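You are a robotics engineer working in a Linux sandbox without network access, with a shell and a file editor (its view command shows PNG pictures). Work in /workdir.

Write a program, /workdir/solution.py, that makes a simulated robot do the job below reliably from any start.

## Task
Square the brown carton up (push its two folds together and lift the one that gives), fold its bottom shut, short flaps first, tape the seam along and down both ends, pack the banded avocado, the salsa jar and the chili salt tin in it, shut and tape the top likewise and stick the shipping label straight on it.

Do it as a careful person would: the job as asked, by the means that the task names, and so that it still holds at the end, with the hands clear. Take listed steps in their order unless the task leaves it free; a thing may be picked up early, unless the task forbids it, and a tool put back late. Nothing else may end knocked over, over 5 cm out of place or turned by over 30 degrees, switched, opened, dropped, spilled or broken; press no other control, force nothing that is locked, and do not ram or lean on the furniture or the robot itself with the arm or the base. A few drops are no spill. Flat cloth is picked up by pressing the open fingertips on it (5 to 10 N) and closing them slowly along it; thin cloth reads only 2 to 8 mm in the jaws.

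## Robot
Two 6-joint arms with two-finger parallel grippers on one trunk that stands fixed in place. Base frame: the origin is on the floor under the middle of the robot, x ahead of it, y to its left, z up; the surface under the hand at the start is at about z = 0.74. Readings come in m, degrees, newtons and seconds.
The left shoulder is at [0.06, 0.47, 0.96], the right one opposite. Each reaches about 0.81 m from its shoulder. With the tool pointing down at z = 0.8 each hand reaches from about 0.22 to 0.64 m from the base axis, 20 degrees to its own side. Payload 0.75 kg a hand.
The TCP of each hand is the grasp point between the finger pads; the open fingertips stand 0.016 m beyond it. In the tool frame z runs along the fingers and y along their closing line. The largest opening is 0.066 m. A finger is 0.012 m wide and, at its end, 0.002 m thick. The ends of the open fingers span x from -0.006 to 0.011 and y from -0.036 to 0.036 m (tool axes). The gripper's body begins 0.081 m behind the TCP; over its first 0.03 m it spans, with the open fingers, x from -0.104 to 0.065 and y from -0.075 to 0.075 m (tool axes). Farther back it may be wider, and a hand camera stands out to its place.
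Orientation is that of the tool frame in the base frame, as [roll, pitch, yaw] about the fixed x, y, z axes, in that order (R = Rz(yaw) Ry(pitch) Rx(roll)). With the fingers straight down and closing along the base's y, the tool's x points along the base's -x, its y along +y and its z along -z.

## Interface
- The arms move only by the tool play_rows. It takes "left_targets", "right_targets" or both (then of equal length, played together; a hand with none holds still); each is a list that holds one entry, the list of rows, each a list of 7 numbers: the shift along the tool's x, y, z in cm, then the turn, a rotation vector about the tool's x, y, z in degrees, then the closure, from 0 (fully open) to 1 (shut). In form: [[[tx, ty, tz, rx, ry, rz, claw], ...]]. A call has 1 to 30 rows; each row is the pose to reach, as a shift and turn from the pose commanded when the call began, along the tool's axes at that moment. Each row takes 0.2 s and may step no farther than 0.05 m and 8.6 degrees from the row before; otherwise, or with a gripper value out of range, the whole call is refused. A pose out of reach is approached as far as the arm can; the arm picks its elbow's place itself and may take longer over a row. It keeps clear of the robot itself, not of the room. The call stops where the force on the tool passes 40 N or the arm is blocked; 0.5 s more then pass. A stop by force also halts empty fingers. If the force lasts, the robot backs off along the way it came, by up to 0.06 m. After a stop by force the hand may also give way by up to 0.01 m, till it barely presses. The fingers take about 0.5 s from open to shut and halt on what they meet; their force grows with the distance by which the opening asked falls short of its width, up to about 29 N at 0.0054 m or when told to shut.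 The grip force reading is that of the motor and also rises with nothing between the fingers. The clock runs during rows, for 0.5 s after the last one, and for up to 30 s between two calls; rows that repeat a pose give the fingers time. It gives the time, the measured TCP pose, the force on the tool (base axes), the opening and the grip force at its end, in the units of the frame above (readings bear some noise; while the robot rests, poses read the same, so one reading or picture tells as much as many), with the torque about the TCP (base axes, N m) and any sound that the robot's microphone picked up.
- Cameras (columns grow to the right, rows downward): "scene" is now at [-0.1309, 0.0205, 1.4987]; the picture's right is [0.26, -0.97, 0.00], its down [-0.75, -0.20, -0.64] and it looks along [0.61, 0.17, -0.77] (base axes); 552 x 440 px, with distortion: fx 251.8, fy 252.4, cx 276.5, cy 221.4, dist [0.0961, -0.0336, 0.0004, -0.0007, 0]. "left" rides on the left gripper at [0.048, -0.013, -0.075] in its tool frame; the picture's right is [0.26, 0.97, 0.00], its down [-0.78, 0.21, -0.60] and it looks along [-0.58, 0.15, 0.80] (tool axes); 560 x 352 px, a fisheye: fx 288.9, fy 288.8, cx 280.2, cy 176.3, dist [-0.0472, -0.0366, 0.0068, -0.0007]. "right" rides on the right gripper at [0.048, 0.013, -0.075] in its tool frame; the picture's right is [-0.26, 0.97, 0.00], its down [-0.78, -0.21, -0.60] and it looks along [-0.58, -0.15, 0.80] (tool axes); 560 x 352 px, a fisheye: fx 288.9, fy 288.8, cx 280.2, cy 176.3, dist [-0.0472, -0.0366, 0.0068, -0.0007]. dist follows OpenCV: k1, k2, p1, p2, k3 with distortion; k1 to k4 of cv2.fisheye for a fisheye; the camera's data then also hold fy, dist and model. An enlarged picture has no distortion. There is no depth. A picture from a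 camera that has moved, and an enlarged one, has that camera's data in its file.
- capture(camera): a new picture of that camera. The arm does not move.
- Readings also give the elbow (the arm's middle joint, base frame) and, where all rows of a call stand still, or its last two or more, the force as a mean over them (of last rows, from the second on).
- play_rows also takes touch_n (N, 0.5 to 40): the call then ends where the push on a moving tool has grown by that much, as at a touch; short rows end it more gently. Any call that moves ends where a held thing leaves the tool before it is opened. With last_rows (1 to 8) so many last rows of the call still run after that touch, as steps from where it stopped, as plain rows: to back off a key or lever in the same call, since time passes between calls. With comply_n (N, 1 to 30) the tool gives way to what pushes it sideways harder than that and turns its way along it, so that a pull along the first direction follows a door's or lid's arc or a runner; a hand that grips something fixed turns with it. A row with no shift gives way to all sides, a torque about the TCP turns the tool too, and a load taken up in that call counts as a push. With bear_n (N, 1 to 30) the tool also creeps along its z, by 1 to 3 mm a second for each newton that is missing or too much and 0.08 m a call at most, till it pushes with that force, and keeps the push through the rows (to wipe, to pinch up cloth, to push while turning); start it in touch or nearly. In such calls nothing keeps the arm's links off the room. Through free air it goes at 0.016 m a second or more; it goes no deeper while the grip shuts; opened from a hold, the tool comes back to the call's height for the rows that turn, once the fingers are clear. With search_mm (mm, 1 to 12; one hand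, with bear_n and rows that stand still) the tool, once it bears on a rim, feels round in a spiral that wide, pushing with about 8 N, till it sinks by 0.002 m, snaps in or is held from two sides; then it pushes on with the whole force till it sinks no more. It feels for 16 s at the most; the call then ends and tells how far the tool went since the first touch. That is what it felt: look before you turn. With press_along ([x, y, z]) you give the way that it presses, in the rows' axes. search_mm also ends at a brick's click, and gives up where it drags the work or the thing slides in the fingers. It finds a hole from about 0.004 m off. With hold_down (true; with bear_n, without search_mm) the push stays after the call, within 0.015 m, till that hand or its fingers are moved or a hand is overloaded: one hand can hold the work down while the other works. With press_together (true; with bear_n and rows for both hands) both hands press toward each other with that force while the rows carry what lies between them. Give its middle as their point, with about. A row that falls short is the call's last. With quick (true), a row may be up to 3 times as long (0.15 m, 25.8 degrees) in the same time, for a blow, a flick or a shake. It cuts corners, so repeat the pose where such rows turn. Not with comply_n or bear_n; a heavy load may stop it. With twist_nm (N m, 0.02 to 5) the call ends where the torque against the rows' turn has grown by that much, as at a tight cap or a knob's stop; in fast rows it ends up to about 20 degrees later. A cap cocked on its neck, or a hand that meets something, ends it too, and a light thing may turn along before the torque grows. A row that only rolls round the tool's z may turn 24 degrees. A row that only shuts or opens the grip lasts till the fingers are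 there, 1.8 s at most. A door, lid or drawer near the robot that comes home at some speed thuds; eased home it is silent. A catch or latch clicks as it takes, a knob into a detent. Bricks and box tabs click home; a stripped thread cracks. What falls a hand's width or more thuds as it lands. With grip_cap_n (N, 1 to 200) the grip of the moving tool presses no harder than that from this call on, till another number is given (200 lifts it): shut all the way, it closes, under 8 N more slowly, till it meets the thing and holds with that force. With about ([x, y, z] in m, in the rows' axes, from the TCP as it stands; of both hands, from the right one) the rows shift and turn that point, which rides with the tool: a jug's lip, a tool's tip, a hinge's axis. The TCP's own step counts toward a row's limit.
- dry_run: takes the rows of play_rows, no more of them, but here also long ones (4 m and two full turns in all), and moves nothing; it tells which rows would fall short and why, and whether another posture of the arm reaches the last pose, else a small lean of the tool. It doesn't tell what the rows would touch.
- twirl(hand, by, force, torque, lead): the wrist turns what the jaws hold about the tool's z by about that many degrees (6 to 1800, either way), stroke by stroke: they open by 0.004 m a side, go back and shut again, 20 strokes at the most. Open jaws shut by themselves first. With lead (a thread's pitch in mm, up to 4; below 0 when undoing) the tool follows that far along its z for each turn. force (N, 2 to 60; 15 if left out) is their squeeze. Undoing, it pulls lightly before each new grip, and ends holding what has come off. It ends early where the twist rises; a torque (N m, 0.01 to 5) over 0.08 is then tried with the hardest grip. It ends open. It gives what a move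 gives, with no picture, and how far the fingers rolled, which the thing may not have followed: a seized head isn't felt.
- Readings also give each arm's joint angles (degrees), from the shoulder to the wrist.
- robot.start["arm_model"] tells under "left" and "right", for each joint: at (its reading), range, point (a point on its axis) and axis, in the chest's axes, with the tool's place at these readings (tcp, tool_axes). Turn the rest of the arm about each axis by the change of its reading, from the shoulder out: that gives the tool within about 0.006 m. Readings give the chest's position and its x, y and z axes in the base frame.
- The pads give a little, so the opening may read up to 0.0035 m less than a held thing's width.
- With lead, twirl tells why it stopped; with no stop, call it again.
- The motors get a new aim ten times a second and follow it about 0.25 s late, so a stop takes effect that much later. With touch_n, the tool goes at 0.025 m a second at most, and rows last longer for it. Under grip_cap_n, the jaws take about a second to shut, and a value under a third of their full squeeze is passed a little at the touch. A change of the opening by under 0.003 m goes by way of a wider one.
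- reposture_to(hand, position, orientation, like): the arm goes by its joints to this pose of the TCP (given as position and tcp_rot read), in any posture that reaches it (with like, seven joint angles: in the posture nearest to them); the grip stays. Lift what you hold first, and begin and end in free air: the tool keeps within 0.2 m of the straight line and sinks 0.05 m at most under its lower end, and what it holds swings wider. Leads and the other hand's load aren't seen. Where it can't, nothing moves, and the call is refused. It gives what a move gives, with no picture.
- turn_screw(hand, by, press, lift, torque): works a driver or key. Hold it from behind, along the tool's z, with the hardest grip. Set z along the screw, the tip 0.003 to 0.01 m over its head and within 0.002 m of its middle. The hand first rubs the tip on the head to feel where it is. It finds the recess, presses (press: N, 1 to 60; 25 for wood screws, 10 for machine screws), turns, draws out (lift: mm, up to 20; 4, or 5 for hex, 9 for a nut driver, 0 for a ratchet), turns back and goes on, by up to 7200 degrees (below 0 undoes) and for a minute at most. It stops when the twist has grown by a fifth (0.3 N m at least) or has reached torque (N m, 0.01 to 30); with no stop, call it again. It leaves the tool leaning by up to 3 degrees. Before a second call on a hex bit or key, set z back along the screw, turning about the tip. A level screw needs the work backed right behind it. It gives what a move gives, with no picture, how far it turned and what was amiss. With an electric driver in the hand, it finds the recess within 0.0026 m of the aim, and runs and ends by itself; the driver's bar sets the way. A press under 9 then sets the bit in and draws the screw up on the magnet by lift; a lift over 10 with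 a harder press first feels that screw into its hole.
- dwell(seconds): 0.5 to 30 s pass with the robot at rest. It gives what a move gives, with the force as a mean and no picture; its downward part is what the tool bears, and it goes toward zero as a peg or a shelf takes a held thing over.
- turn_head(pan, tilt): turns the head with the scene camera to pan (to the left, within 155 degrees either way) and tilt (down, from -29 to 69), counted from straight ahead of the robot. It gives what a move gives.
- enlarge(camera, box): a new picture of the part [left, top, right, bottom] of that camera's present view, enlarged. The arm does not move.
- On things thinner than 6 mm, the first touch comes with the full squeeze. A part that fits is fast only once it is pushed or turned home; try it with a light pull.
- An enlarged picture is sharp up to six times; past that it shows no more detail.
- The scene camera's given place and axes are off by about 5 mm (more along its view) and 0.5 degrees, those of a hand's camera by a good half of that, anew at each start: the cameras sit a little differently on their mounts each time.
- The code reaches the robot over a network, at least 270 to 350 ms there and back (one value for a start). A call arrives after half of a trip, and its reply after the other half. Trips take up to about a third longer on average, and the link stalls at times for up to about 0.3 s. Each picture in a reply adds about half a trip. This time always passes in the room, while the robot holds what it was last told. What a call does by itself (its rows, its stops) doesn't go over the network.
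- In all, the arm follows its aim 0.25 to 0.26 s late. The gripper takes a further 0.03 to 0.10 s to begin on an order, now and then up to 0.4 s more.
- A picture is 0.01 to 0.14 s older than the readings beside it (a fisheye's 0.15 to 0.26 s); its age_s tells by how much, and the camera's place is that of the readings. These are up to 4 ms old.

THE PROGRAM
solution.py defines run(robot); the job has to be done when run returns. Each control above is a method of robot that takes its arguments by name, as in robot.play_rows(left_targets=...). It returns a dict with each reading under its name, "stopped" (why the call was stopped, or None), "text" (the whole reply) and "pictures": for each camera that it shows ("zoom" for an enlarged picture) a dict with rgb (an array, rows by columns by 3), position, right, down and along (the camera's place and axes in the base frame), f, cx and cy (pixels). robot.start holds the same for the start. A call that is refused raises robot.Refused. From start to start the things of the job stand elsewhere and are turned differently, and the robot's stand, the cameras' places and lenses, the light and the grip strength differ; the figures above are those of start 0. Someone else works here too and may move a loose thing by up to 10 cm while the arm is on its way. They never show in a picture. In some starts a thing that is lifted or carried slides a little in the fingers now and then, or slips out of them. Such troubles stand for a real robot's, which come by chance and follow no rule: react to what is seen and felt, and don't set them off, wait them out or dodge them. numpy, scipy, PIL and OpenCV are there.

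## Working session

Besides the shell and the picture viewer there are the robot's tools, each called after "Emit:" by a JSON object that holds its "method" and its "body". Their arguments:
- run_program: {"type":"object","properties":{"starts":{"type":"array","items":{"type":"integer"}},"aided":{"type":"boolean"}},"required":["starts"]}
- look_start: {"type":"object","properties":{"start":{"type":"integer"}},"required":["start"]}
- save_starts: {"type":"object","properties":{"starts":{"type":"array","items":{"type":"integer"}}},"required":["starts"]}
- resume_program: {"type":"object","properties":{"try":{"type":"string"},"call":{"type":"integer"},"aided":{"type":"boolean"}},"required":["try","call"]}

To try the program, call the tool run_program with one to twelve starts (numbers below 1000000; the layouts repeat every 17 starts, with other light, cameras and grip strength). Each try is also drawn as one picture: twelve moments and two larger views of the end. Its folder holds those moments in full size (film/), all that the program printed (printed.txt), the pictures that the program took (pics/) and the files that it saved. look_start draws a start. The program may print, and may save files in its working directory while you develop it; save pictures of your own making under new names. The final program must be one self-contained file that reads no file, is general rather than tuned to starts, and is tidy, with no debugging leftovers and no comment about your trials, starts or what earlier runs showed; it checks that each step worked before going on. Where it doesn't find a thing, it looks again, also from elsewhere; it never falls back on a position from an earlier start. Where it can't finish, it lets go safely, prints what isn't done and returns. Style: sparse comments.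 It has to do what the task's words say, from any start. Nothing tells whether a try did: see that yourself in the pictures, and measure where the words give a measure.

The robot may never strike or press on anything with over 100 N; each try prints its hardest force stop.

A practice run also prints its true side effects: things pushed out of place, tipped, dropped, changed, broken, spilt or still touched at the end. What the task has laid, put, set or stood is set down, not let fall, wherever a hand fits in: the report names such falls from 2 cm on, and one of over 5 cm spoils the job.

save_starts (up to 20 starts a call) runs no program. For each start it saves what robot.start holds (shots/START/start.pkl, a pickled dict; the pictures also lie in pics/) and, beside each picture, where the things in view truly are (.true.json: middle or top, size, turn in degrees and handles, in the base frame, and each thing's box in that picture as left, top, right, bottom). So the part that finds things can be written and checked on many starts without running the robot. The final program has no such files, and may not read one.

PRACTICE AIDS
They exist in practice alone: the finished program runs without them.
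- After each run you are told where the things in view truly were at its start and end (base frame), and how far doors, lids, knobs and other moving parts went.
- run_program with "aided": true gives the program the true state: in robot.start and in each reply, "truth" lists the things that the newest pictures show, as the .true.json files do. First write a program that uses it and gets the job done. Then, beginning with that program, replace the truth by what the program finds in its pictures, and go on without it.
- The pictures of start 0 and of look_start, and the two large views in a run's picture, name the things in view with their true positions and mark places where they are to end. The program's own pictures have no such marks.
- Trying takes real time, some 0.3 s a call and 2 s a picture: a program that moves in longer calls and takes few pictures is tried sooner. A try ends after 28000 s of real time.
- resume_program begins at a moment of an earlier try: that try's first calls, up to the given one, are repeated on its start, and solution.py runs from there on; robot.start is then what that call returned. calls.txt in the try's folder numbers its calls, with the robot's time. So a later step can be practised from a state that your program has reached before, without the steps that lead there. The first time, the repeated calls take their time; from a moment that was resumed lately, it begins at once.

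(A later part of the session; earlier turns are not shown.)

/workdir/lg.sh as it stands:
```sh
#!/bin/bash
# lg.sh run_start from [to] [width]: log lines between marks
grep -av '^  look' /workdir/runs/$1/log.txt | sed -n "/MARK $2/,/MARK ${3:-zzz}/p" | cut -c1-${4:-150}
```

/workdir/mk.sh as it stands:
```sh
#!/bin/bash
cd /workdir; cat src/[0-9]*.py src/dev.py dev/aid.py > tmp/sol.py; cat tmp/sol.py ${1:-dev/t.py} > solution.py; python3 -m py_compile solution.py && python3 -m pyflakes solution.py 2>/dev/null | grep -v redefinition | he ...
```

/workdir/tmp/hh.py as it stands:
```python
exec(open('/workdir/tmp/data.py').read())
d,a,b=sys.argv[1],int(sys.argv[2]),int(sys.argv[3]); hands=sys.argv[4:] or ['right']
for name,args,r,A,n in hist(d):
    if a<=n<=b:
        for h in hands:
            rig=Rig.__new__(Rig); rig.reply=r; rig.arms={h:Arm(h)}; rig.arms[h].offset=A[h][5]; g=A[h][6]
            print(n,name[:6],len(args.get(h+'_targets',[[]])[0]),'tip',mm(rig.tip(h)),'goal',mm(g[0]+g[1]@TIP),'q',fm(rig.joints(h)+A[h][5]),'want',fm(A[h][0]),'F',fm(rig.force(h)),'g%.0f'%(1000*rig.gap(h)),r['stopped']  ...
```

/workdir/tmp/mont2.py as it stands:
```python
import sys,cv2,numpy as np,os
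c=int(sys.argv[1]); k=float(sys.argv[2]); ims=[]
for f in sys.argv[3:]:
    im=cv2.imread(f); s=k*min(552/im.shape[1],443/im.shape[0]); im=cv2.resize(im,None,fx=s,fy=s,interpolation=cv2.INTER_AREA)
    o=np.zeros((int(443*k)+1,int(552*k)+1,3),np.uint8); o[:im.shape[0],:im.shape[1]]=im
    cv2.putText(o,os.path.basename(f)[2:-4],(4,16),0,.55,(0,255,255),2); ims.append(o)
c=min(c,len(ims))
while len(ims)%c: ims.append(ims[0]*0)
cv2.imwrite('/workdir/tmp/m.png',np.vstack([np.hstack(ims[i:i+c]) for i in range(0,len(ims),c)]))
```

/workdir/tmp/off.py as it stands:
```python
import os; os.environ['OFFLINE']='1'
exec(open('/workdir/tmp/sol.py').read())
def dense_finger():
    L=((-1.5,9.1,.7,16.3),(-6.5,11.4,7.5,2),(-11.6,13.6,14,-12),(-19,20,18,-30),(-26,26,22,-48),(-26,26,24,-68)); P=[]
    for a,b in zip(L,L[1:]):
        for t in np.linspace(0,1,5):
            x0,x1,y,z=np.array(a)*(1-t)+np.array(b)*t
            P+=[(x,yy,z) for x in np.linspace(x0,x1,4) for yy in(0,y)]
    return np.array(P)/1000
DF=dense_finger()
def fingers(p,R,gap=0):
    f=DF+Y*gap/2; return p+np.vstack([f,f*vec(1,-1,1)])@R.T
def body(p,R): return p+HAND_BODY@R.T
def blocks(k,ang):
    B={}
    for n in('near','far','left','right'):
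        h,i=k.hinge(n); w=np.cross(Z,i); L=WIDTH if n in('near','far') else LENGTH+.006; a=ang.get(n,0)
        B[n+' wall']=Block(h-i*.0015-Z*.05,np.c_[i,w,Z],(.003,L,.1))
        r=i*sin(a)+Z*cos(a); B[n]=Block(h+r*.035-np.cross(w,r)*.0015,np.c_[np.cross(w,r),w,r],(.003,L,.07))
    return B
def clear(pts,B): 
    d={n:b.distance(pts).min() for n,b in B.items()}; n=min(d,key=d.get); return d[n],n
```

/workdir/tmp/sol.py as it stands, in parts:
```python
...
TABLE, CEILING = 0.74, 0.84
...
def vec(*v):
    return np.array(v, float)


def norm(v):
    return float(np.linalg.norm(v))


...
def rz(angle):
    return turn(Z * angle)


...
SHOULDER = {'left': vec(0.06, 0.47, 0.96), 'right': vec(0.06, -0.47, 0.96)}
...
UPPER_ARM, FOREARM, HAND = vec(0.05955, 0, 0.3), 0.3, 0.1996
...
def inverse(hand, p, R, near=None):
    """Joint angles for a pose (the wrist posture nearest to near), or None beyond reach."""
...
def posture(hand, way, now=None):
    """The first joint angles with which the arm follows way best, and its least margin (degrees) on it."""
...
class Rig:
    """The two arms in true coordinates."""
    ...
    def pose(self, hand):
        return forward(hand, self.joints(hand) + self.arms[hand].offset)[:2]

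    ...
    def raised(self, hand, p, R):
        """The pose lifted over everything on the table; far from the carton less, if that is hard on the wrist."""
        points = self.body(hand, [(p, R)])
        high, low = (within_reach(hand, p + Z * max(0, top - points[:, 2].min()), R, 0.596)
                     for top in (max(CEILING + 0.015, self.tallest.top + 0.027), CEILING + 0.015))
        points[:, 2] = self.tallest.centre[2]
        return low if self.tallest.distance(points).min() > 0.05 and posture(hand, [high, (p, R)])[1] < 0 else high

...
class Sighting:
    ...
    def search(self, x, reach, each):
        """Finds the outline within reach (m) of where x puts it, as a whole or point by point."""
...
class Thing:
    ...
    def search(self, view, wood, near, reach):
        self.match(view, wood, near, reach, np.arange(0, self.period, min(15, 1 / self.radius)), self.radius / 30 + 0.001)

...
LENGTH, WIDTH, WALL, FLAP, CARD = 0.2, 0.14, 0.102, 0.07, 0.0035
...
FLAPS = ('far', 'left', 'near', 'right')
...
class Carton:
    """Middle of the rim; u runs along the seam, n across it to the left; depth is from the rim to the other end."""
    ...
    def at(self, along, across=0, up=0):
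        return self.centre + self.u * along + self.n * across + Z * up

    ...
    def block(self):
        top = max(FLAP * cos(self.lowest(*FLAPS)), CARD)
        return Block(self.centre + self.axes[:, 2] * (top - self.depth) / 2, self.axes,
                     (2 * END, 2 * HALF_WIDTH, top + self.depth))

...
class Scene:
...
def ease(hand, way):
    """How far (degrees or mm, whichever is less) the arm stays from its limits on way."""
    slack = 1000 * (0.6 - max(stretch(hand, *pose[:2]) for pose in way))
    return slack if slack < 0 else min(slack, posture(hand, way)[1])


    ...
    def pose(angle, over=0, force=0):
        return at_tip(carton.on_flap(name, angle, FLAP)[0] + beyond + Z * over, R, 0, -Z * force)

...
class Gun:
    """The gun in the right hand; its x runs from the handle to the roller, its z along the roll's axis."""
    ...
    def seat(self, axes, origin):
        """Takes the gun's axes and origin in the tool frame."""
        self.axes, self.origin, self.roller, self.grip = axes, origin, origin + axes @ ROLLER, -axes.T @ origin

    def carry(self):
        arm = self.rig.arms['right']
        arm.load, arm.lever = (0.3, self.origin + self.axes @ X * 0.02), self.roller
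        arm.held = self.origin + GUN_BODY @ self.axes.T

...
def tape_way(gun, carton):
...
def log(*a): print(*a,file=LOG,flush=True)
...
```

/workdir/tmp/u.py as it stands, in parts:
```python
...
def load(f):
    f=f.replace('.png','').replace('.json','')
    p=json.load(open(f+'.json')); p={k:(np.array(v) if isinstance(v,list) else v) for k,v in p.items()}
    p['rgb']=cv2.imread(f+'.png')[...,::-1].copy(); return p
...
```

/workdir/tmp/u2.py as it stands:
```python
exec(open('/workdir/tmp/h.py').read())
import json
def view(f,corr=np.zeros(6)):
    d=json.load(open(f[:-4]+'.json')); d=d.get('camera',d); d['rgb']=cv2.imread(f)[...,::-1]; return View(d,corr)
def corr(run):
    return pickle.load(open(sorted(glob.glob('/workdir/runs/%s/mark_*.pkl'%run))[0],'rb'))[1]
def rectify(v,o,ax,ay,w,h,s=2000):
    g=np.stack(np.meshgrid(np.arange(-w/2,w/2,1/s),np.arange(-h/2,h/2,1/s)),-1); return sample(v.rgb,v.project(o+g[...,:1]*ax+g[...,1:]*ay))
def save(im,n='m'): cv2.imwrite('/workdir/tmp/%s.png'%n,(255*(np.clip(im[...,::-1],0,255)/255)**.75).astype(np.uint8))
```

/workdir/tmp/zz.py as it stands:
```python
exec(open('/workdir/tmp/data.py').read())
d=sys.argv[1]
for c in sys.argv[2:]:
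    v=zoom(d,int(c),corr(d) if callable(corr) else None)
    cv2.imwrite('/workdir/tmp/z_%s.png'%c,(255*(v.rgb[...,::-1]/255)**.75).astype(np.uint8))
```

```bash
cd /workdir; cat > tmp/tz2.py <<'E'
import re,sys,glob,numpy as np
np.set_printoptions(precision=2,suppress=True,linewidth=150)
R=[]
for d in sorted(sum([glob.glob('runs/%s_start*'%r) for r in ('080','081','082')],[])):
    cur=[];n=0
    for l in open(d+'/log.txt',errors='ignore'):
        if 'gunfit' in l: cur=[]
        if 'MARK pack' in l: n=1
        m=re.search(r'^   t goal \((.*?)\) est \((.*?)\) true \((.*?)\) dR \((.*?)\) grip \((.*?)\) F \((.*?)\)',l)
        if m: cur.append([[int(x) for x in s.split(',')] for s in m.groups()])
        if 'run_tape' in l and len(cur)>=7 and 'start50' not in d:
            c=np.array(cur); R.append((int(d[14:]),n,c[3,1,2],c[4,1,2],c[4,2,2],c[5,0,2],c[5,1,2],c[5,2,2],c[5,1,0],c[5,2,0],c[6,1,0],c[6,1,2],c[6,2,2]))
R=np.array(R); print('start top e3 e4 t4 g5 e5 t5 | eu5 tu5 | eu6 ez6 tz6'); print(R)
y=R[:,7]-R[:,6]
for cols in ([],[2],[3],[2,3],[3,6],[2,3,6]):
    A=np.c_[R[:,cols],np.ones(len(R))]; x=np.linalg.lstsq(A,y,rcond=None)[0]; print(cols,x,(y-A@x).std(),np.abs(y-A@x).max())
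y=R[:,7]-R[:,5]
for cols in ([],[3],[2,3]):
    A=np.c_[R[:,cols],np.ones(len(R))]; x=np.linalg.lstsq(A,y,rcond=None)[0]; print('vs goal',cols,x,(y-A@x).std(),np.abs(y-A@x).max())
E
python3 tmp/tz2.py
```

```text
start top e3 e4 t4 g5 e5 t5 | eu5 tu5 | eu6 ez6 tz6
[[  34    0   15    7    9   -4  -10  -11 -122 -122 -113  -61  -73]
 [  34    1   15    9   10   -4   -9  -11 -123 -122 -113  -54  -69]
 [  35    0    9    9   10   -4   -8  -11 -119 -125 -111  -60  -70]
 [  35    1   11    8   10   -4   -9   -8 -119 -122 -112  -53  -61]
 [  37    0    8    9   10   -4   -9  -13 -121 -123 -109  -60  -71]
 [  37    1    8   10   10   -4  -10  -16 -120 -122 -110  -54  -66]
 [  43    0    9    6   11   -4   -8   -9 -119 -121 -109  -60  -67]
 [  43    1   10    7    9   -4  -11  -11 -119 -120 -109  -54  -60]
 [  45    0   13    7    9   -4   -7   -4 -121 -117  -81  -24   13]
 [  45    0   12    6    9   -4   -7   -5 -120 -116 -109  -56  -64]
 [  45    1   12    4    9   -4   -9   -6 -118 -114 -110  -52  -59]
 [  46    0    9    7   10   -4  -10  -13 -119 -124 -111  -60  -71]
 [  46    1    9    8    9   -4   -7   -9 -119 -121 -109  -52  -66]
 [  47    0    9    3   10   -4   -9   -9 -118 -116 -105  -59  -73]
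 [  47    1   10    4   10   -4   -9   -8 -117 -116 -105  -53  -67]
 [  48    0   10    6   11   -4   -9  -14 -120 -125 -107  -60  -76]
 [  48    1   10    8   10   -4   -9  -13 -119 -123 -107  -52  -68]
 [  48    1   10    8   10   -4   -8  -12 -119 -124 -107  -52  -68]
 [  48    1    9    6   10   -4   -9  -14 -119 -125 -105  -53  -70]
 [  49    0   13    5   10   -4  -13  -18 -118 -115 -107  -64  -84]
 [  49    1    9    5   10   -4   -8  -12 -119 -123 -105  -52  -66]
 [  56    0   14    9   10   -4   -5   -3 -119 -116 -112  -59  -67]
 [  56    1   15    9   10   -4   -8   -7 -122 -118 -116  -55  -63]
 [  57    0    8    9   10   -5  -10  -16 -119 -120 -109  -61  -73]
 [  57    1    8    9   10   -5  -10  -12 -119 -120 -109  -53  -63]
 [  58    0   10    6    9   -5   -9   -8 -119 -116 -110  -59  -68]
 [  58    1   11    7    9   -5  -10  -10 -116 -114 -110  -51  -60]
 [  60    0   13    7   10   -5  -10  -15 -120 -119 -110  -61  -75]
 [  60    1   14    6   10   -5   -9  -15 -119 -119 -111  -53  -68]
 [  61    0   11    5   10   -5   -6    0 -117 -116 -117  -23    4]
 [  61    0   12    5   11   -5   -6    0 -117 -115 -117  -24    4]
 [  61    0   11    5    9   -5   -6    0 -116 -114 -116  -22    4]
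 [  61    0   11    4    9   -5   -6   -1 -116 -115 -117  -23    3]
 [  62    0   15    7   10   -5   -8   -3 -121 -114 -119  -23    5]
 [  62    0   16    7   10   -5   -8   -1 -120 -111 -112  -58  -58]
 [  62    1   13    5    9   -5  -10   -4 -120 -114 -114  -55  -56]
 [  67    0    9    5    9   -5  -10  -11 -118 -122 -107  -59  -69]
 [  67    1   13    6   10   -5  -10  -14 -118 -119 -109  -52  -65]
 [  73    0   14    4    9   -5   -9   -7 -120 -117 -110  -60  -75]]
[] [-0.41] 3.8942294502477455 7.410256410256411
[2] [ 0.7  -8.33] 3.532318863405298 7.541940189642595
[3] [-0.86  5.26] 3.5855818583107624 7.763513513513512
[2, 3] [ 0.66 -0.79 -2.57] 3.244122685167326 7.882029034544984
[3, 6] [-0.8   1.31 16.23] 2.9331250701571383 6.887671088857786
[2, 3, 6] [ 0.56 -0.75  1.22  8.72] 2.6305192457949023 7.185277752338619
vs goal [] [-4.67] 5.105719936343558 9.666666666666668
vs goal [3] [-0.98  1.77] 4.805728635704238 10.886824324324326
vs goal [2, 3] [ 0.78 -0.9  -7.48] 4.454998209065264 12.136745939675173
```

```bash
cd /workdir; ./lg.sh 082_start65 turn_bottom_up fold_bottom 190; cat dry.py | head -120; cat dryall.sh
```

```text
MARK turn_bottom_up call 259 t 482 20:19:17
  start_short_flap l(291,471,1060)e(-3,1,-2)F(0,0,0) r(475,-216,1030)e(3,-0,0)F(2,2,-4) C(330,-204,861) y-32 t90 rb=20 kb=-4 w=80
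  carton (385,-152,912) y-31.9 s-10.3 (20,-4,-2,-2) 0.61 err(7,-2) y+0.5 |  rb=20 w=80 kb=-4
  start_short_flap l(291,471,1061)e(-3,1,-2)F(1,-0,0) r(297,-96,1028)e(1,1,-2)F(2,1,-5) C(325,-211,861) y-38 t90 lb=24 kb=-4 w=86 rb=20 kt=2
  carton (377,-159,912) y-37.5 s-5.6 (20,-5,23,-4) 0.62 err(4,-1) y+0.8 |  rb=20 w=86 lb=24 kb=-4
  press_short_flaps l(292,469,1063)e(-2,-1,0)F(4,-0,1) r(292,-470,1064)e(-2,0,2)F(5,-0,4) C(326,-215,861) y-36 t90 rb=63 w=87 lb=71 kb=-4
  carton (375,-160,912) y-36.0 s-3.8 (62,-5,71,-4) 0.64 err(4,-1) y+0.4 |  rb=63 w=87 lb=71 kb=-4
  carton (375,-160,912) y-35.7 s-4.2 (16,-5,32,-4) 0.59 err(4,-2) y+0.7 |  rb=63 w=87 lb=71 kb=-4
  press_short_flaps l(295,470,1063)e(0,0,0)F(6,-0,3) r(364,-189,892)e(1,-4,-6)F(0,-0,5) C(326,-217,861) y-36 t90 rb=110 lb=93 w=87 kb=-4
  carton (375,-162,912) y-35.7 s-4.5 (98,-5,98,-0) 0.56 err(4,-1) y+1.0 |  rb=110 lb=93 w=87 kb=-4
  carton (374,-162,912) y-35.9 s-4.6 (98,-6,63,-1) 0.56 err(3,-1) y+0.7 |  rb=110 lb=93 w=87 kb=-4
  carton (375,-162,912) y-35.7 s-4.3 (52,-5,98,-0) 0.54 err(4,-1) y+1.0 |  rb=110 lb=93 w=87 kb=-4
  fold_long_flap l(342,-136,959)e(1,0,6)F(5,-7,11) r(364,-190,891)e(2,-5,-7)F(1,1,4) C(326,-217,862) y-37 t90 rb=112 lb=92 kb=45 w=88 kt=2
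  carton (371,-153,912) y-40.1 s-3.8 (86,51,86,-4) 0.56 err(3,-1) y+0.5 |  rb=88 w=88 kb=51 lb=85
  carton (374,-154,912) y-40.8 s-5.2 (62,-3,85,-5) 0.42 err(6,-1) y-0.2 |  rb=88 w=88 kb=51 lb=85
  fold_long_flap l(290,470,1062)e(-4,-0,-0)F(3,0,1) r(366,-153,920)e(-2,-2,-5)F(-0,1,4) C(309,-218,860) y-41 t86 kb=51 fb=89 rb=90 lb=90 w=89 ft=7
  carton (364,-162,912) y-40.6 s-3.9 (86,49,86,48) 0.55 err(4,-2) y+0.4 |  fb=52 rb=87 w=89 kb=50 lb=87
  carton (358,-160,912) y-39.9 s-4.5 (86,48,86,-13) 0.48 err(-1,0) y+1.1 |  fb=52 rb=87 w=89 kb=50 lb=87
MARK fold_bottom call 328 t 679 20:23:29
"kinematic dry run of the job on a fake layout: dry.py layout [v]"
import os,sys,shutil,glob,json; S=int(sys.argv[1]); D='/tmp/dry%d'%S; shutil.rmtree(D,ignore_errors=True); os.makedirs(D); src=open('/workdir/solution.py').read(); os.chdir(D)
exec(compile(src,'/workdir/solution.py','exec'))
d=open('/workdir/tmp/data.py').read(); exec(d[d.index('def truth'):d.index('def pics')]); T0=truth(S)
class Robot:
    class Refused(Exception): pass
    start=pickle.load(open('/workdir/shots/%d/start.pkl'%S,'rb'))
def fake(self,name,**a):
    r=dict(self.reply); r.update(stopped=None,text=''); r.pop('truth',None); NCALL[0]+=1; self.sounds.append('rip')
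    for h in HANDS:
        arm=self.arms[h]; T=a.get(h+'_targets')
        if T:
            last=np.zeros(7)
            for t in np.array(T[0]):
                if norm(t[:3]-last[:3])>5 or norm(rotvec(turn(last[3:6]).T@turn(t[3:6])))>8.6: log('!! STEP',h,NCALL[0],t-last)
                last=t
        if T or a.get('hand')==h:
            q=arm.q-arm.offset; p,R,_=forward(h,q)
            r[h+'_position']=p; r[h+'_tcp_rot']=Rotation.from_matrix(R).as_euler('xyz',degrees=True); r[h+'_joint angles']=np.insert(q,2,0); r[h+'_finger_gap']=max(arm.jaws,.003,.02*(arm.load[0]>0))
    self.reply=r
    return dict(r,pictures={'scene':None})
NEAR={}
def where():
    f=sys._getframe(); n=[]
    while f:
        if f.f_code.co_filename.endswith('solution.py') and f.f_code.co_name not in('new','move','play','<lambda>','job','run','shift','follow','<module>','commands','told','note'): n.append(f.f_code.co_name)
        f=f.f_back
    return '<'.join(n[:4])
def note(k,v,lim):
    if v<lim: k=(MEM.get('step'),)+k; NEAR[k]=min(NEAR.get(k,(99,)),(round(v),where()))
_told=Arm.told
def told(self,q,push):
    r=_told(self,q,push); sc=SC[0]
    if sc:
        h=self.hand; p,R,_=forward(h,q); w=where(); P=sc.rig.body(h,[(p,R,self.jaws)]); c=self.aim+self.drag
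        note((h,'range'),min((c-LOW).min(),(HIGH-c).min()),3); note((h,'stretch'),1000*(.6-stretch(h,p,R)),3)
        for n,t in sc.things.items():
            if t.place is None or n=='flat carton' or n=='tape gun' and h=='right' and(sc.rig.arms['right'].load[0]==.3 or 'gun' in w) or n in GOODS and any(x in w for x in('pick_up','lower','let_go','relay')) or n=='label' and 'label' in MEM['step']: continue
            note((h,n),1000*clearance(P,t.blocks()),5)
        for n,b in zip(('platform','leaflet','wall'),sc.obstacles('carton')[-3:]): note((h,n),1000*clearance(P,[b]),5)
        if sc.carton and ('swing' in w or 'sight' in w): note((h,'carton'),1000*clearance(P,[sc.carton.block()]),5)
        o='left' if h=='right' else 'right'; A=sc.rig.arms[o]
        if norm(A.goal[0]-p)<.4: note((h,'other'),1000*cKDTree(P).query(sc.rig.body(o,[(*A.goal,A.jaws)]))[0].min(),12)
    return r
from scipy.spatial import cKDTree
_posture=posture
def posture(h,way,now=None):
    q,m=_posture(h,way,now)
    if now is not None:
        note((h,'posture'),m,4)
        if q is not None: m=max(m,0)
    return q,m
Arm.told=told
def look_for(self,name,near,reach):
    t=self.things[name]
    if t.place is None: T=T0[TN[name]]; t.yaw=T['yaw']+90*(name=='label'); t.place=vec(*T['centre'][:2],t.height)+rz(t.yaw)[:,0]*{'avocado':-.0055,'flat carton':.07}.get(name,0)
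    return not(name=='label' and reach<.05)
RND=np.random.default_rng(S+int(os.environ.get('SEED',0))*17)
def kfit(k,view,reach,skew):
    k.score=1; k.skew=0 if k.flaps['near']>40 else k.skew
    if reach>.01 and not hasattr(k,'c0'): k.c0=k.centre,k.yaw
    if reach>.01: k.centre=k.c0[0]+np.r_[RND.uniform(-.008,.008,2),0]+k.n*.015*(k.flaps['left']>20); k.yaw=k.c0[1]+RND.uniform(-3,3)
after(None,'slide_carton',lambda r,rig,k,*a:k.__dict__.pop('c0',0))
def dr(r,rig,ways):
    if len(ways)==2:
        f=SC[0].things['flat carton']; a,b=([w[k][0]+w[k][1]@TIP for w in ways.values()] for k in(0,-1)); f.yaw+=wrap(heading(b[0]-b[1])-heading(a[0]-a[1])); f.place=np.r_[(b[0]+b[1])[:2]/2,f.height]; log('  plan turn',mm(f.place),round(f.yaw))
after(None,'drag',dr)
def search(t,*a): t.score=1; t.yaw=WORK_YAW
def feel(self,h,way,force,most,step=0): self.shift(h,way*.012,self.arms[h].push+way*force); return True
Scene.look_for=look_for; Carton.fit=kfit; Thing.search=search; wood_tone=lambda v:np.zeros(3); Rig.holds=lambda *a,**k:True; Eye.look=lambda *a:None
label_seat=lambda v,p,R,s:(1,s+RND.uniform(-5,5),np.zeros(3)); calibrate=lambda *a:None; Gun.fit=lambda *a:1; tape_shows=lambda *a:True
Scene.table_end=lambda s:-[.735,.765,.735,.685,.765,.765,.765,.765,.78,.78,.845,.735,.78,.83,.685,.83,.815][S%17]
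DRY=True; Rig.call=fake; Rig.feel=feel
t0=time.time(); run(Robot())
print(S,'calls',NCALL[0],'%.0fs'%(time.time()-t0),*[l.rstrip() for l in open('log.txt') if '!!' in l or 'FAILED' in l or 'plan' in l or len(sys.argv)>2 or l.startswith('  File')][:60],sep=' | ')
for k,v in NEAR.items(): print('    ',*k,*v)
#!/bin/bash
cd /workdir; ./mk.sh; L=${@:-$(seq 0 16)}; echo $L | tr ' ' '\n' | xargs -P2 -n1 sh -c 'python3 dry.py $0 > tmp/dry_$0.txt 2>&1'; for i in $L; do cat tmp/dry_$i.txt; done | cut -c1-220 | sed 's/commands<//'
```

```bash
cd /workdir; cat tmp/h.py; cat tmp/e.py; cat > tmp/g1.py <<'E'
exec(open('/workdir/tmp/data.py').read())
class R0: start=pickle.load(open('/workdir/shots/0/start.pkl','rb'))
rig=Rig(R0()); gun=Gun(rig); gun.seat(gun.axes,gun.origin); gun.carry()
def rad(p,R): return norm((p-R[:,2]*HAND-SHOULDER['right'])[:2])
for depth in (WALL+FLAP,WALL):
  for x,y,yaw in ((.395,-.17,-32),(.364,-.162,-41),(.364,-.2,-41),(.375,-.22,-32),(.36,-.22,-44),(.42,-.14,-22),(.36,-.15,-22),(.42,-.21,-44)):
    k=Carton(vec(x,y,TABLE+depth),yaw,depth); k.flaps=dict(zip(FLAPS,(86,50,86,50))); rig.tallest=k.block()
    s=''
    for along in (.104,.14):
        show = gun.pose(k.at(along, -0.16) * vec(1, 1, 0) + Z * 0.89, rz(k.yaw + 140)[:, 0], 0)
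        hi=rig.raised('right',*show[:2]); way=sum(tape_way(gun,k),[])
        s+=' | rad %.0f hi %.0f m %.0f'%(1000*rad(*show[:2]),1000*rad(*hi),posture('right',[hi,show]+way)[1])
    print(depth,x,y,yaw,s,'way rad %.0f ease %.0f'%(1000*min(rad(*w[:2]) for w in way),ease('right',way)),inverse('right',*hi).round())
E
python3 tmp/g1.py
```

```text
import pickle,sys,glob
exec(open('/workdir/tmp/off.py').read())
def hist(run):
    f=open('/workdir/runs/%s/hist.pkl'%run,'rb'); H=[]
    while 1:
        try: H.append(pickle.load(f))
        except EOFError: return H
def sub(f,a,b,c=1):
    f=f if '/' in f else __import__('glob').glob('/workdir/src/%s*'%f)[0]
    s=open(f).read(); assert s.count(a)>=1,(f,a); open(f,'w').write(s.replace(a,b) if c==0 else s.replace(a,b,c))
def cut(f,a,b,new):
    f=f if '/' in f else __import__('glob').glob('/workdir/src/%s*'%f)[0]
    s=open(f).read(); i=s.index(a); j=s.index(b,i) if b else len(s); open(f,'w').write(s[:i]+new+s[j:])
0.172 0.395 -0.17 -32  | rad 229 hi 229 m 40 | rad 257 hi 257 m 40 way rad 329 ease 33 [  4. -17.  91.   9.  68. -14.]
0.172 0.364 -0.162 -41  | rad 169 hi 169 m 30 | rad 187 hi 187 m 30 way rad 307 ease 30 [ 13. -30. 101.  -3.  70.   4.]
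0.172 0.364 -0.2 -41  | rad 158 hi 158 m 31 | rad 182 hi 182 m 31 way rad 284 ease 31 [  1. -30. 101.   5.  70.  -8.]
0.172 0.375 -0.22 -32  | rad 206 hi 206 m 38 | rad 238 hi 238 m 38 way rad 276 ease 38 [ -8. -20.  94.  17.  71. -26.]
0.172 0.36 -0.22 -44  | rad 140 hi 140 m 29 | rad 165 hi 165 m 29 way rad 267 ease 29 [ -3. -34. 103.   6.  71.  -9.]
0.172 0.42 -0.14 -22  | rad 303 hi 303 m -180 | rad 334 hi 334 m -180 way rad 315 ease -29 [  7.  -3.  76.  14.  70. -22.]
0.172 0.36 -0.15 -22  | rad 242 hi 242 m 35 | rad 273 hi 273 m 35 way rad 296 ease 23 [  6. -14.  88.  15.  69. -22.]
0.172 0.42 -0.21 -44  | rad 200 hi 200 m 36 | rad 225 hi 225 m 36 way rad 324 ease 36 [  0. -23.  96.   4.  68.  -6.]
0.102 0.395 -0.17 -32  | rad 229 hi 229 m 36 | rad 257 hi 257 m 36 way rad 329 ease 36 [  4. -19. 106.  11.  55. -17.]
0.102 0.364 -0.162 -41  | rad 169 hi 169 m 25 | rad 187 hi 187 m 25 way rad 307 ease 25 [ 13. -33. 116.  -3.  57.   5.]
0.102 0.364 -0.2 -41  | rad 158 hi 158 m 31 | rad 182 hi 182 m 31 way rad 284 ease 31 [  1. -33. 117.   6.  58.  -9.]
0.102 0.375 -0.22 -32  | rad 206 hi 206 m 37 | rad 238 hi 238 m 37 way rad 276 ease 37 [ -8. -23. 109.  19.  58. -30.]
0.102 0.36 -0.22 -44  | rad 140 hi 140 m 31 | rad 165 hi 165 m 31 way rad 267 ease 31 [ -3. -37. 119.   7.  59. -10.]
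0.102 0.42 -0.14 -22  | rad 303 hi 303 m 18 | rad 334 hi 334 m 18 way rad 315 ease 2 [  7.  -5.  92.  16.  56. -26.]
0.102 0.36 -0.15 -22  | rad 242 hi 242 m 37 | rad 273 hi 273 m 37 way rad 296 ease 37 [  6. -16. 104.  17.  56. -27.]
0.102 0.42 -0.21 -44  | rad 200 hi 200 m 31 | rad 225 hi 225 m 31 way rad 324 ease 31 [  0. -25. 111.   4.  55.  -7.]
```

```bash
cd /workdir; python3 tmp/hh.py 082_start61 229 231;  python3 tmp/hh.py 082_start61 384 392; grep -a -n 'rip' runs/082_start57/log.txt | head -8; ./lg.sh 082_start61 fold_bottom END 200 | tail -12; ./lg.sh 081_start49 cal END 200 | grep -a -B3 -A6 'SLIP\|thud\|left the tool' | cut -c1-200 | head -50
```

```text
229 play_r 22 tip (179,-18,1013) goal (178,-16,1013) q (101,24,92,-71,87,41) want (101,24,92,-71,87,40) F (-1,2,0) g22 
230 play_r 9 tip (172,-11,979) goal (180,-18,960) q (102,28,95,-75,86,43) want (101,28,95,-72,84,48) F (-13,10,13) g23 
231 play_r 12 tip (220,-38,1056) goal (235,-54,1014) q (91,3,103,-61,63,36) want (88,5,104,-55,63,40) F (-14,17,23) g23 
384 play_r 0 tip (219,-48,1100) goal (219,-47,1099) q (90,5,88,-50,77,28) want (90,4,88,-49,77,26) F (1,-6,-6) g22 
385 play_r 2 tip (219,-48,1123) goal (219,-47,1124) q (90,5,84,-49,80,24) want (90,4,83,-48,80,23) F (0,-10,-10) g22 
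386 play_r 6 tip (215,-156,1291) goal (218,-156,1288) q (91,-21,83,-49,80,24) want (90,-21,83,-48,80,23) F (1,1,-6) g22 
387 play_r 30 tip (383,-461,1105) goal (373,-592,1115) q (-24,-29,120,44,66,54) want (-53,-30,130,68,62,64) F (6,-3,-0) g22 
388 play_r 8 tip (369,-592,1119) goal (373,-592,1115) q (-55,-31,130,69,63,62) want (-53,-30,130,68,62,64) F (4,-6,-1) g22 
389 play_r 5 tip (395,-625,983) goal (396,-624,980) q (-54,-5,130,69,63,63) want (-53,-5,130,68,62,64) F (-1,1,-0) g0 stopped in row 5 (right hand): the held thing left the tool; the commanded pose is now the measured one
390 play_r 4 tip (396,-624,985) goal (395,-625,983) q (-54,-5,130,70,63,63) want (-54,-5,130,69,63,63) F (-0,1,-4) g66 
391 play_r 3 tip (396,-626,1019) goal (395,-625,1013) q (-54,-9,127,67,65,69) want (-54,-8,127,66,65,70) F (1,-1,-6) g66 
392 play_r 27 tip (295,-471,1066) goal (294,-470,1062) q (0,-30,115,-1,85,1) want (0,-30,115,0,85,0) F (1,-1,-6) g66 
49:  gunfit 0.81 b41 (-54,-17,-3) goal (350,-356,895) est (348,-355,894) true (347,-356,895) dR (-2,-2,0) grip (-53,-18,2) F (7,1,-1) g21.7 C(347,-216,861) y-34 t90 fb=50 kb=51 lb=87 w=89
52:   t goal (141,0,-50) est (139,0,-49) true (142,1,-48) dR (-1,-1,0) grip (-53,-19,1) F (-11,-1,-4) g21.7 C(349,-213,861) y-34 t90 lb=90 w=89 fb=90 kb=90 kt=3
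53:   #208 heard: rip
54:   t goal (116,0,-36) est (99,3,-40) true (115,5,-45) dR (1,-1,5) grip (-53,-18,1) F (15,-1,-6) g22.9 C(349,-213,861) y-34 t90 lb=90 w=89 fb=90 kb=90 kt=2
55:   #209 heard: rip
56:   t goal (86,-0,26) est (85,0,21) true (90,-4,19) dR (-3,-2,1) grip (-54,-18,1) F (15,3,-1) g21.7 C(349,-213,861) y-34 t90 lb=90 w=89 fb=90 kb=90 kt=2
57:   #210 heard: rip, rip, rip
58:   t goal (-10,0,12) est (-13,-4,8) true (-16,-1,9) dR (2,-1,-1) grip (-54,-18,1) F (8,3,6) g21.7 C(349,-213,861) y-34 t90 lb=90 w=89 fb=90 kb=90 kt=2
   t goal (-116,0,-58) est (-117,11,-23) true (-108,1,3) dR (-0,-4,7) grip (-55,-20,6) F (-13,10,13) g23.2 C(363,-233,861) y-32 t90 kb=90 w=89 lb=90 fb=90 ft=3
   t goal (-116,0,-62) est (-121,28,-10) true (-108,1,4) dR (-2,-8,5) grip (-53,-20,5) F (-14,16,24) g22.3 C(363,-233,861) y-32 t90 kb=90 w=89 lb=90 fb=90 ft=2
  run_tape True
   #386 heard: snap
   #389 heard: thud stopped in row 5 (right hand): the held thing left the tool; the commanded pose is now the measured one
  release r(396,-624,985)e(1,0,2)F(-0,1,-4) C(364,-232,861) y-32 t90 fb=90
   SLIP tape gun ('(482,-681,786)', 'y17 t90')
  carton (408,-168,912) y-31.7 s-2.2 (90,90,90,90) 0.55 err(4,3) y+0.7 |  fb=90 rb=90 lb=90 w=89 kb=90
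  carton (408,-168,912) y-31.7 s-2.2 (90,90,90,90) 0.55 err(4,3) y+0.7 |  fb=90 rb=90 lb=90 w=89 kb=90
  tape_shows False
FAILED tape_bottom Failed('the tape gun was not found') 
 l(290,472,1063)e(-0,-0,-0)F(0,-1,1) r(295,-471,1066)e(1,-1,4)F(1,-1,-6) C(364,-232,861) y-32 t90 fb=90 rb=90 lb=90 w=89 kb=90
  carton (403,-167,912) y-34.3 s-3.2 (86,48,86,-11) 0.52 err(-1,1) y+0.7 |  fb=50 rb=87 w=89 lb=87 kb=48 ft=2
MARK fold_bottom call 219 t 483 19:14:39
  pinch 22.1 r(398,-661,755)e(2,-1,-0)F(-3,2,4) C(362,-227,861) y-35 t90 ft=2
   #231 stopped in row 9 (right hand): the held thing left the tool; the commanded pose is now the measured one
  release r(401,-660,839)e(2,-1,1)F(-2,2,-3) C(362,-227,861) y-35 t90 ft=2
  pinch 22.1 r(396,-663,757)e(4,-2,2)F(-3,3,4) C(362,-227,861) y-35 t90 ft=2
  gunfit 0.88 b55 (-52,-17,-8) goal (404,-355,894) est (404,-356,893) true (400,-356,895) dR (-1,-2,-1) grip (-51,-19,-5) F (2,1,-1) g21.6 C(362,-227,861) y-35 t90 fb=50 kb=48 lb=87 ft=2 w=89
  sight_gun True
  hold_flaps_shut l(353,-134,917)e(-2,-1,-2)F(-1,-2,20) r(418,-388,1070)e(0,1,-2)F(-0,1,-2) C(364,-225,861) y-35 t90 lb=90 w=90 fb=90 kb=90 kt=2
   t goal (141,-0,-50) est (144,1,-51) true (141,-0,-54) dR (3,-1,-1) grip (-56,-19,-6) F (-15,-2,-9) g21.6 C(364,-225,861) y-35 t90 lb=90 w=90 fb=90 kb=90 kt=2
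--
   #523 heard: snap
   t goal (-150,-0,40) est (-152,0,37) true (-174,-3,30) dR (-0,-2,-7) grip (-58,-18,-4) F (0,2,-8) g22.9 C(425,-111,792) y-39 t90 ft=90 lt=90 kt=90 fb=90 w=89 lb=90 kb=90
  run_tape True
   #529 heard: thud stopped in row 15 (right hand): the held thing left the tool; the commanded pose is now the measured one
  release r(391,-546,749)e(2,-1,0)F(-1,-0,-8) C(425,-111,792) y-39 t90 w=90 kb=90 kt=90 fb=90 ft=90 lb=90 lt=90
  carton (379,-165,843) y-38.5 s-2.1 (86,58,86,27) 0.38  |  kt=90 rt=90 w=90 ft=90 lt=90 kb=90
  carton (381,-166,843) y-38.9 s-2.6 (90,90,90,90) 0.46  |  kt=90 rt=90 w=90 ft=90 lt=90 kb=90
  tape_shows True
MARK tape_top call 541 t 1283 19:32:32
  carton (380,-166,843) y-38.8 s-2.9 (90,90,90,90) 0.47  |  kt=90 rt=90 w=90 ft=90 lt=90 kb=90
```

```bash
cd /workdir; python3 tmp/zz.py 082_start61 393 394 395 2>&1 | tail -1; tail -12 runs/082_start61/calls.txt; python3 tmp/mont2.py 2 0.9 runs/082_start61/s_fail.png tmp/z_395.png; ls runs/082_start61
```

```text
392 937.6 s play_rows
393 937.9 s enlarge
394 939.3 s enlarge
395 939.8 s enlarge
396 940.5 s enlarge
397 941.7 s enlarge
398 942.4 s enlarge
399 943.6 s enlarge
400 944.2 s enlarge
401 945.4 s enlarge
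402 948.0 s turn_head
403 948.2 s capture
calls.txt
film
film.png
hist.pkl
log.txt
mark_cal.pkl
mark_fold_bottom.pkl
mark_square_up.pkl
mark_turn_bottom_up.pkl
pics
printed.txt
s_0.png
s_1.png
s_2.png
s_fail.png
scene_cal.pkl
scene_fold_bottom.pkl
scene_square_up.pkl
scene_turn_bottom_up.pkl
solution.py
```

```bash
cd /workdir; python3 tmp/zz.py 082_start61 396 397 398 399 2>&1 | tail -1; python3 tmp/mont2.py 2 0.9 runs/082_start61/s_fail.png tmp/z_397.png; grep -a -n 'left the tool' runs/0[78]*/log.txt | cut -c1-120
```

```text
runs/080_start35/log.txt:170:   #535 stopped in row 4 (left hand): the held thing left the tool; the commanded pose is n
runs/081_start49/log.txt:58:   #231 stopped in row 9 (right hand): the held thing left the tool; the commanded pose is n
runs/081_start49/log.txt:165:   #529 heard: thud stopped in row 15 (right hand): the held thing left the tool; the comma
runs/082_start58/log.txt:167:   #542 stopped in row 3 (left hand): the held thing left the tool; the commanded pose is n
runs/082_start61/log.txt:150:   #389 heard: thud stopped in row 5 (right hand): the held thing left the tool; the comman
```

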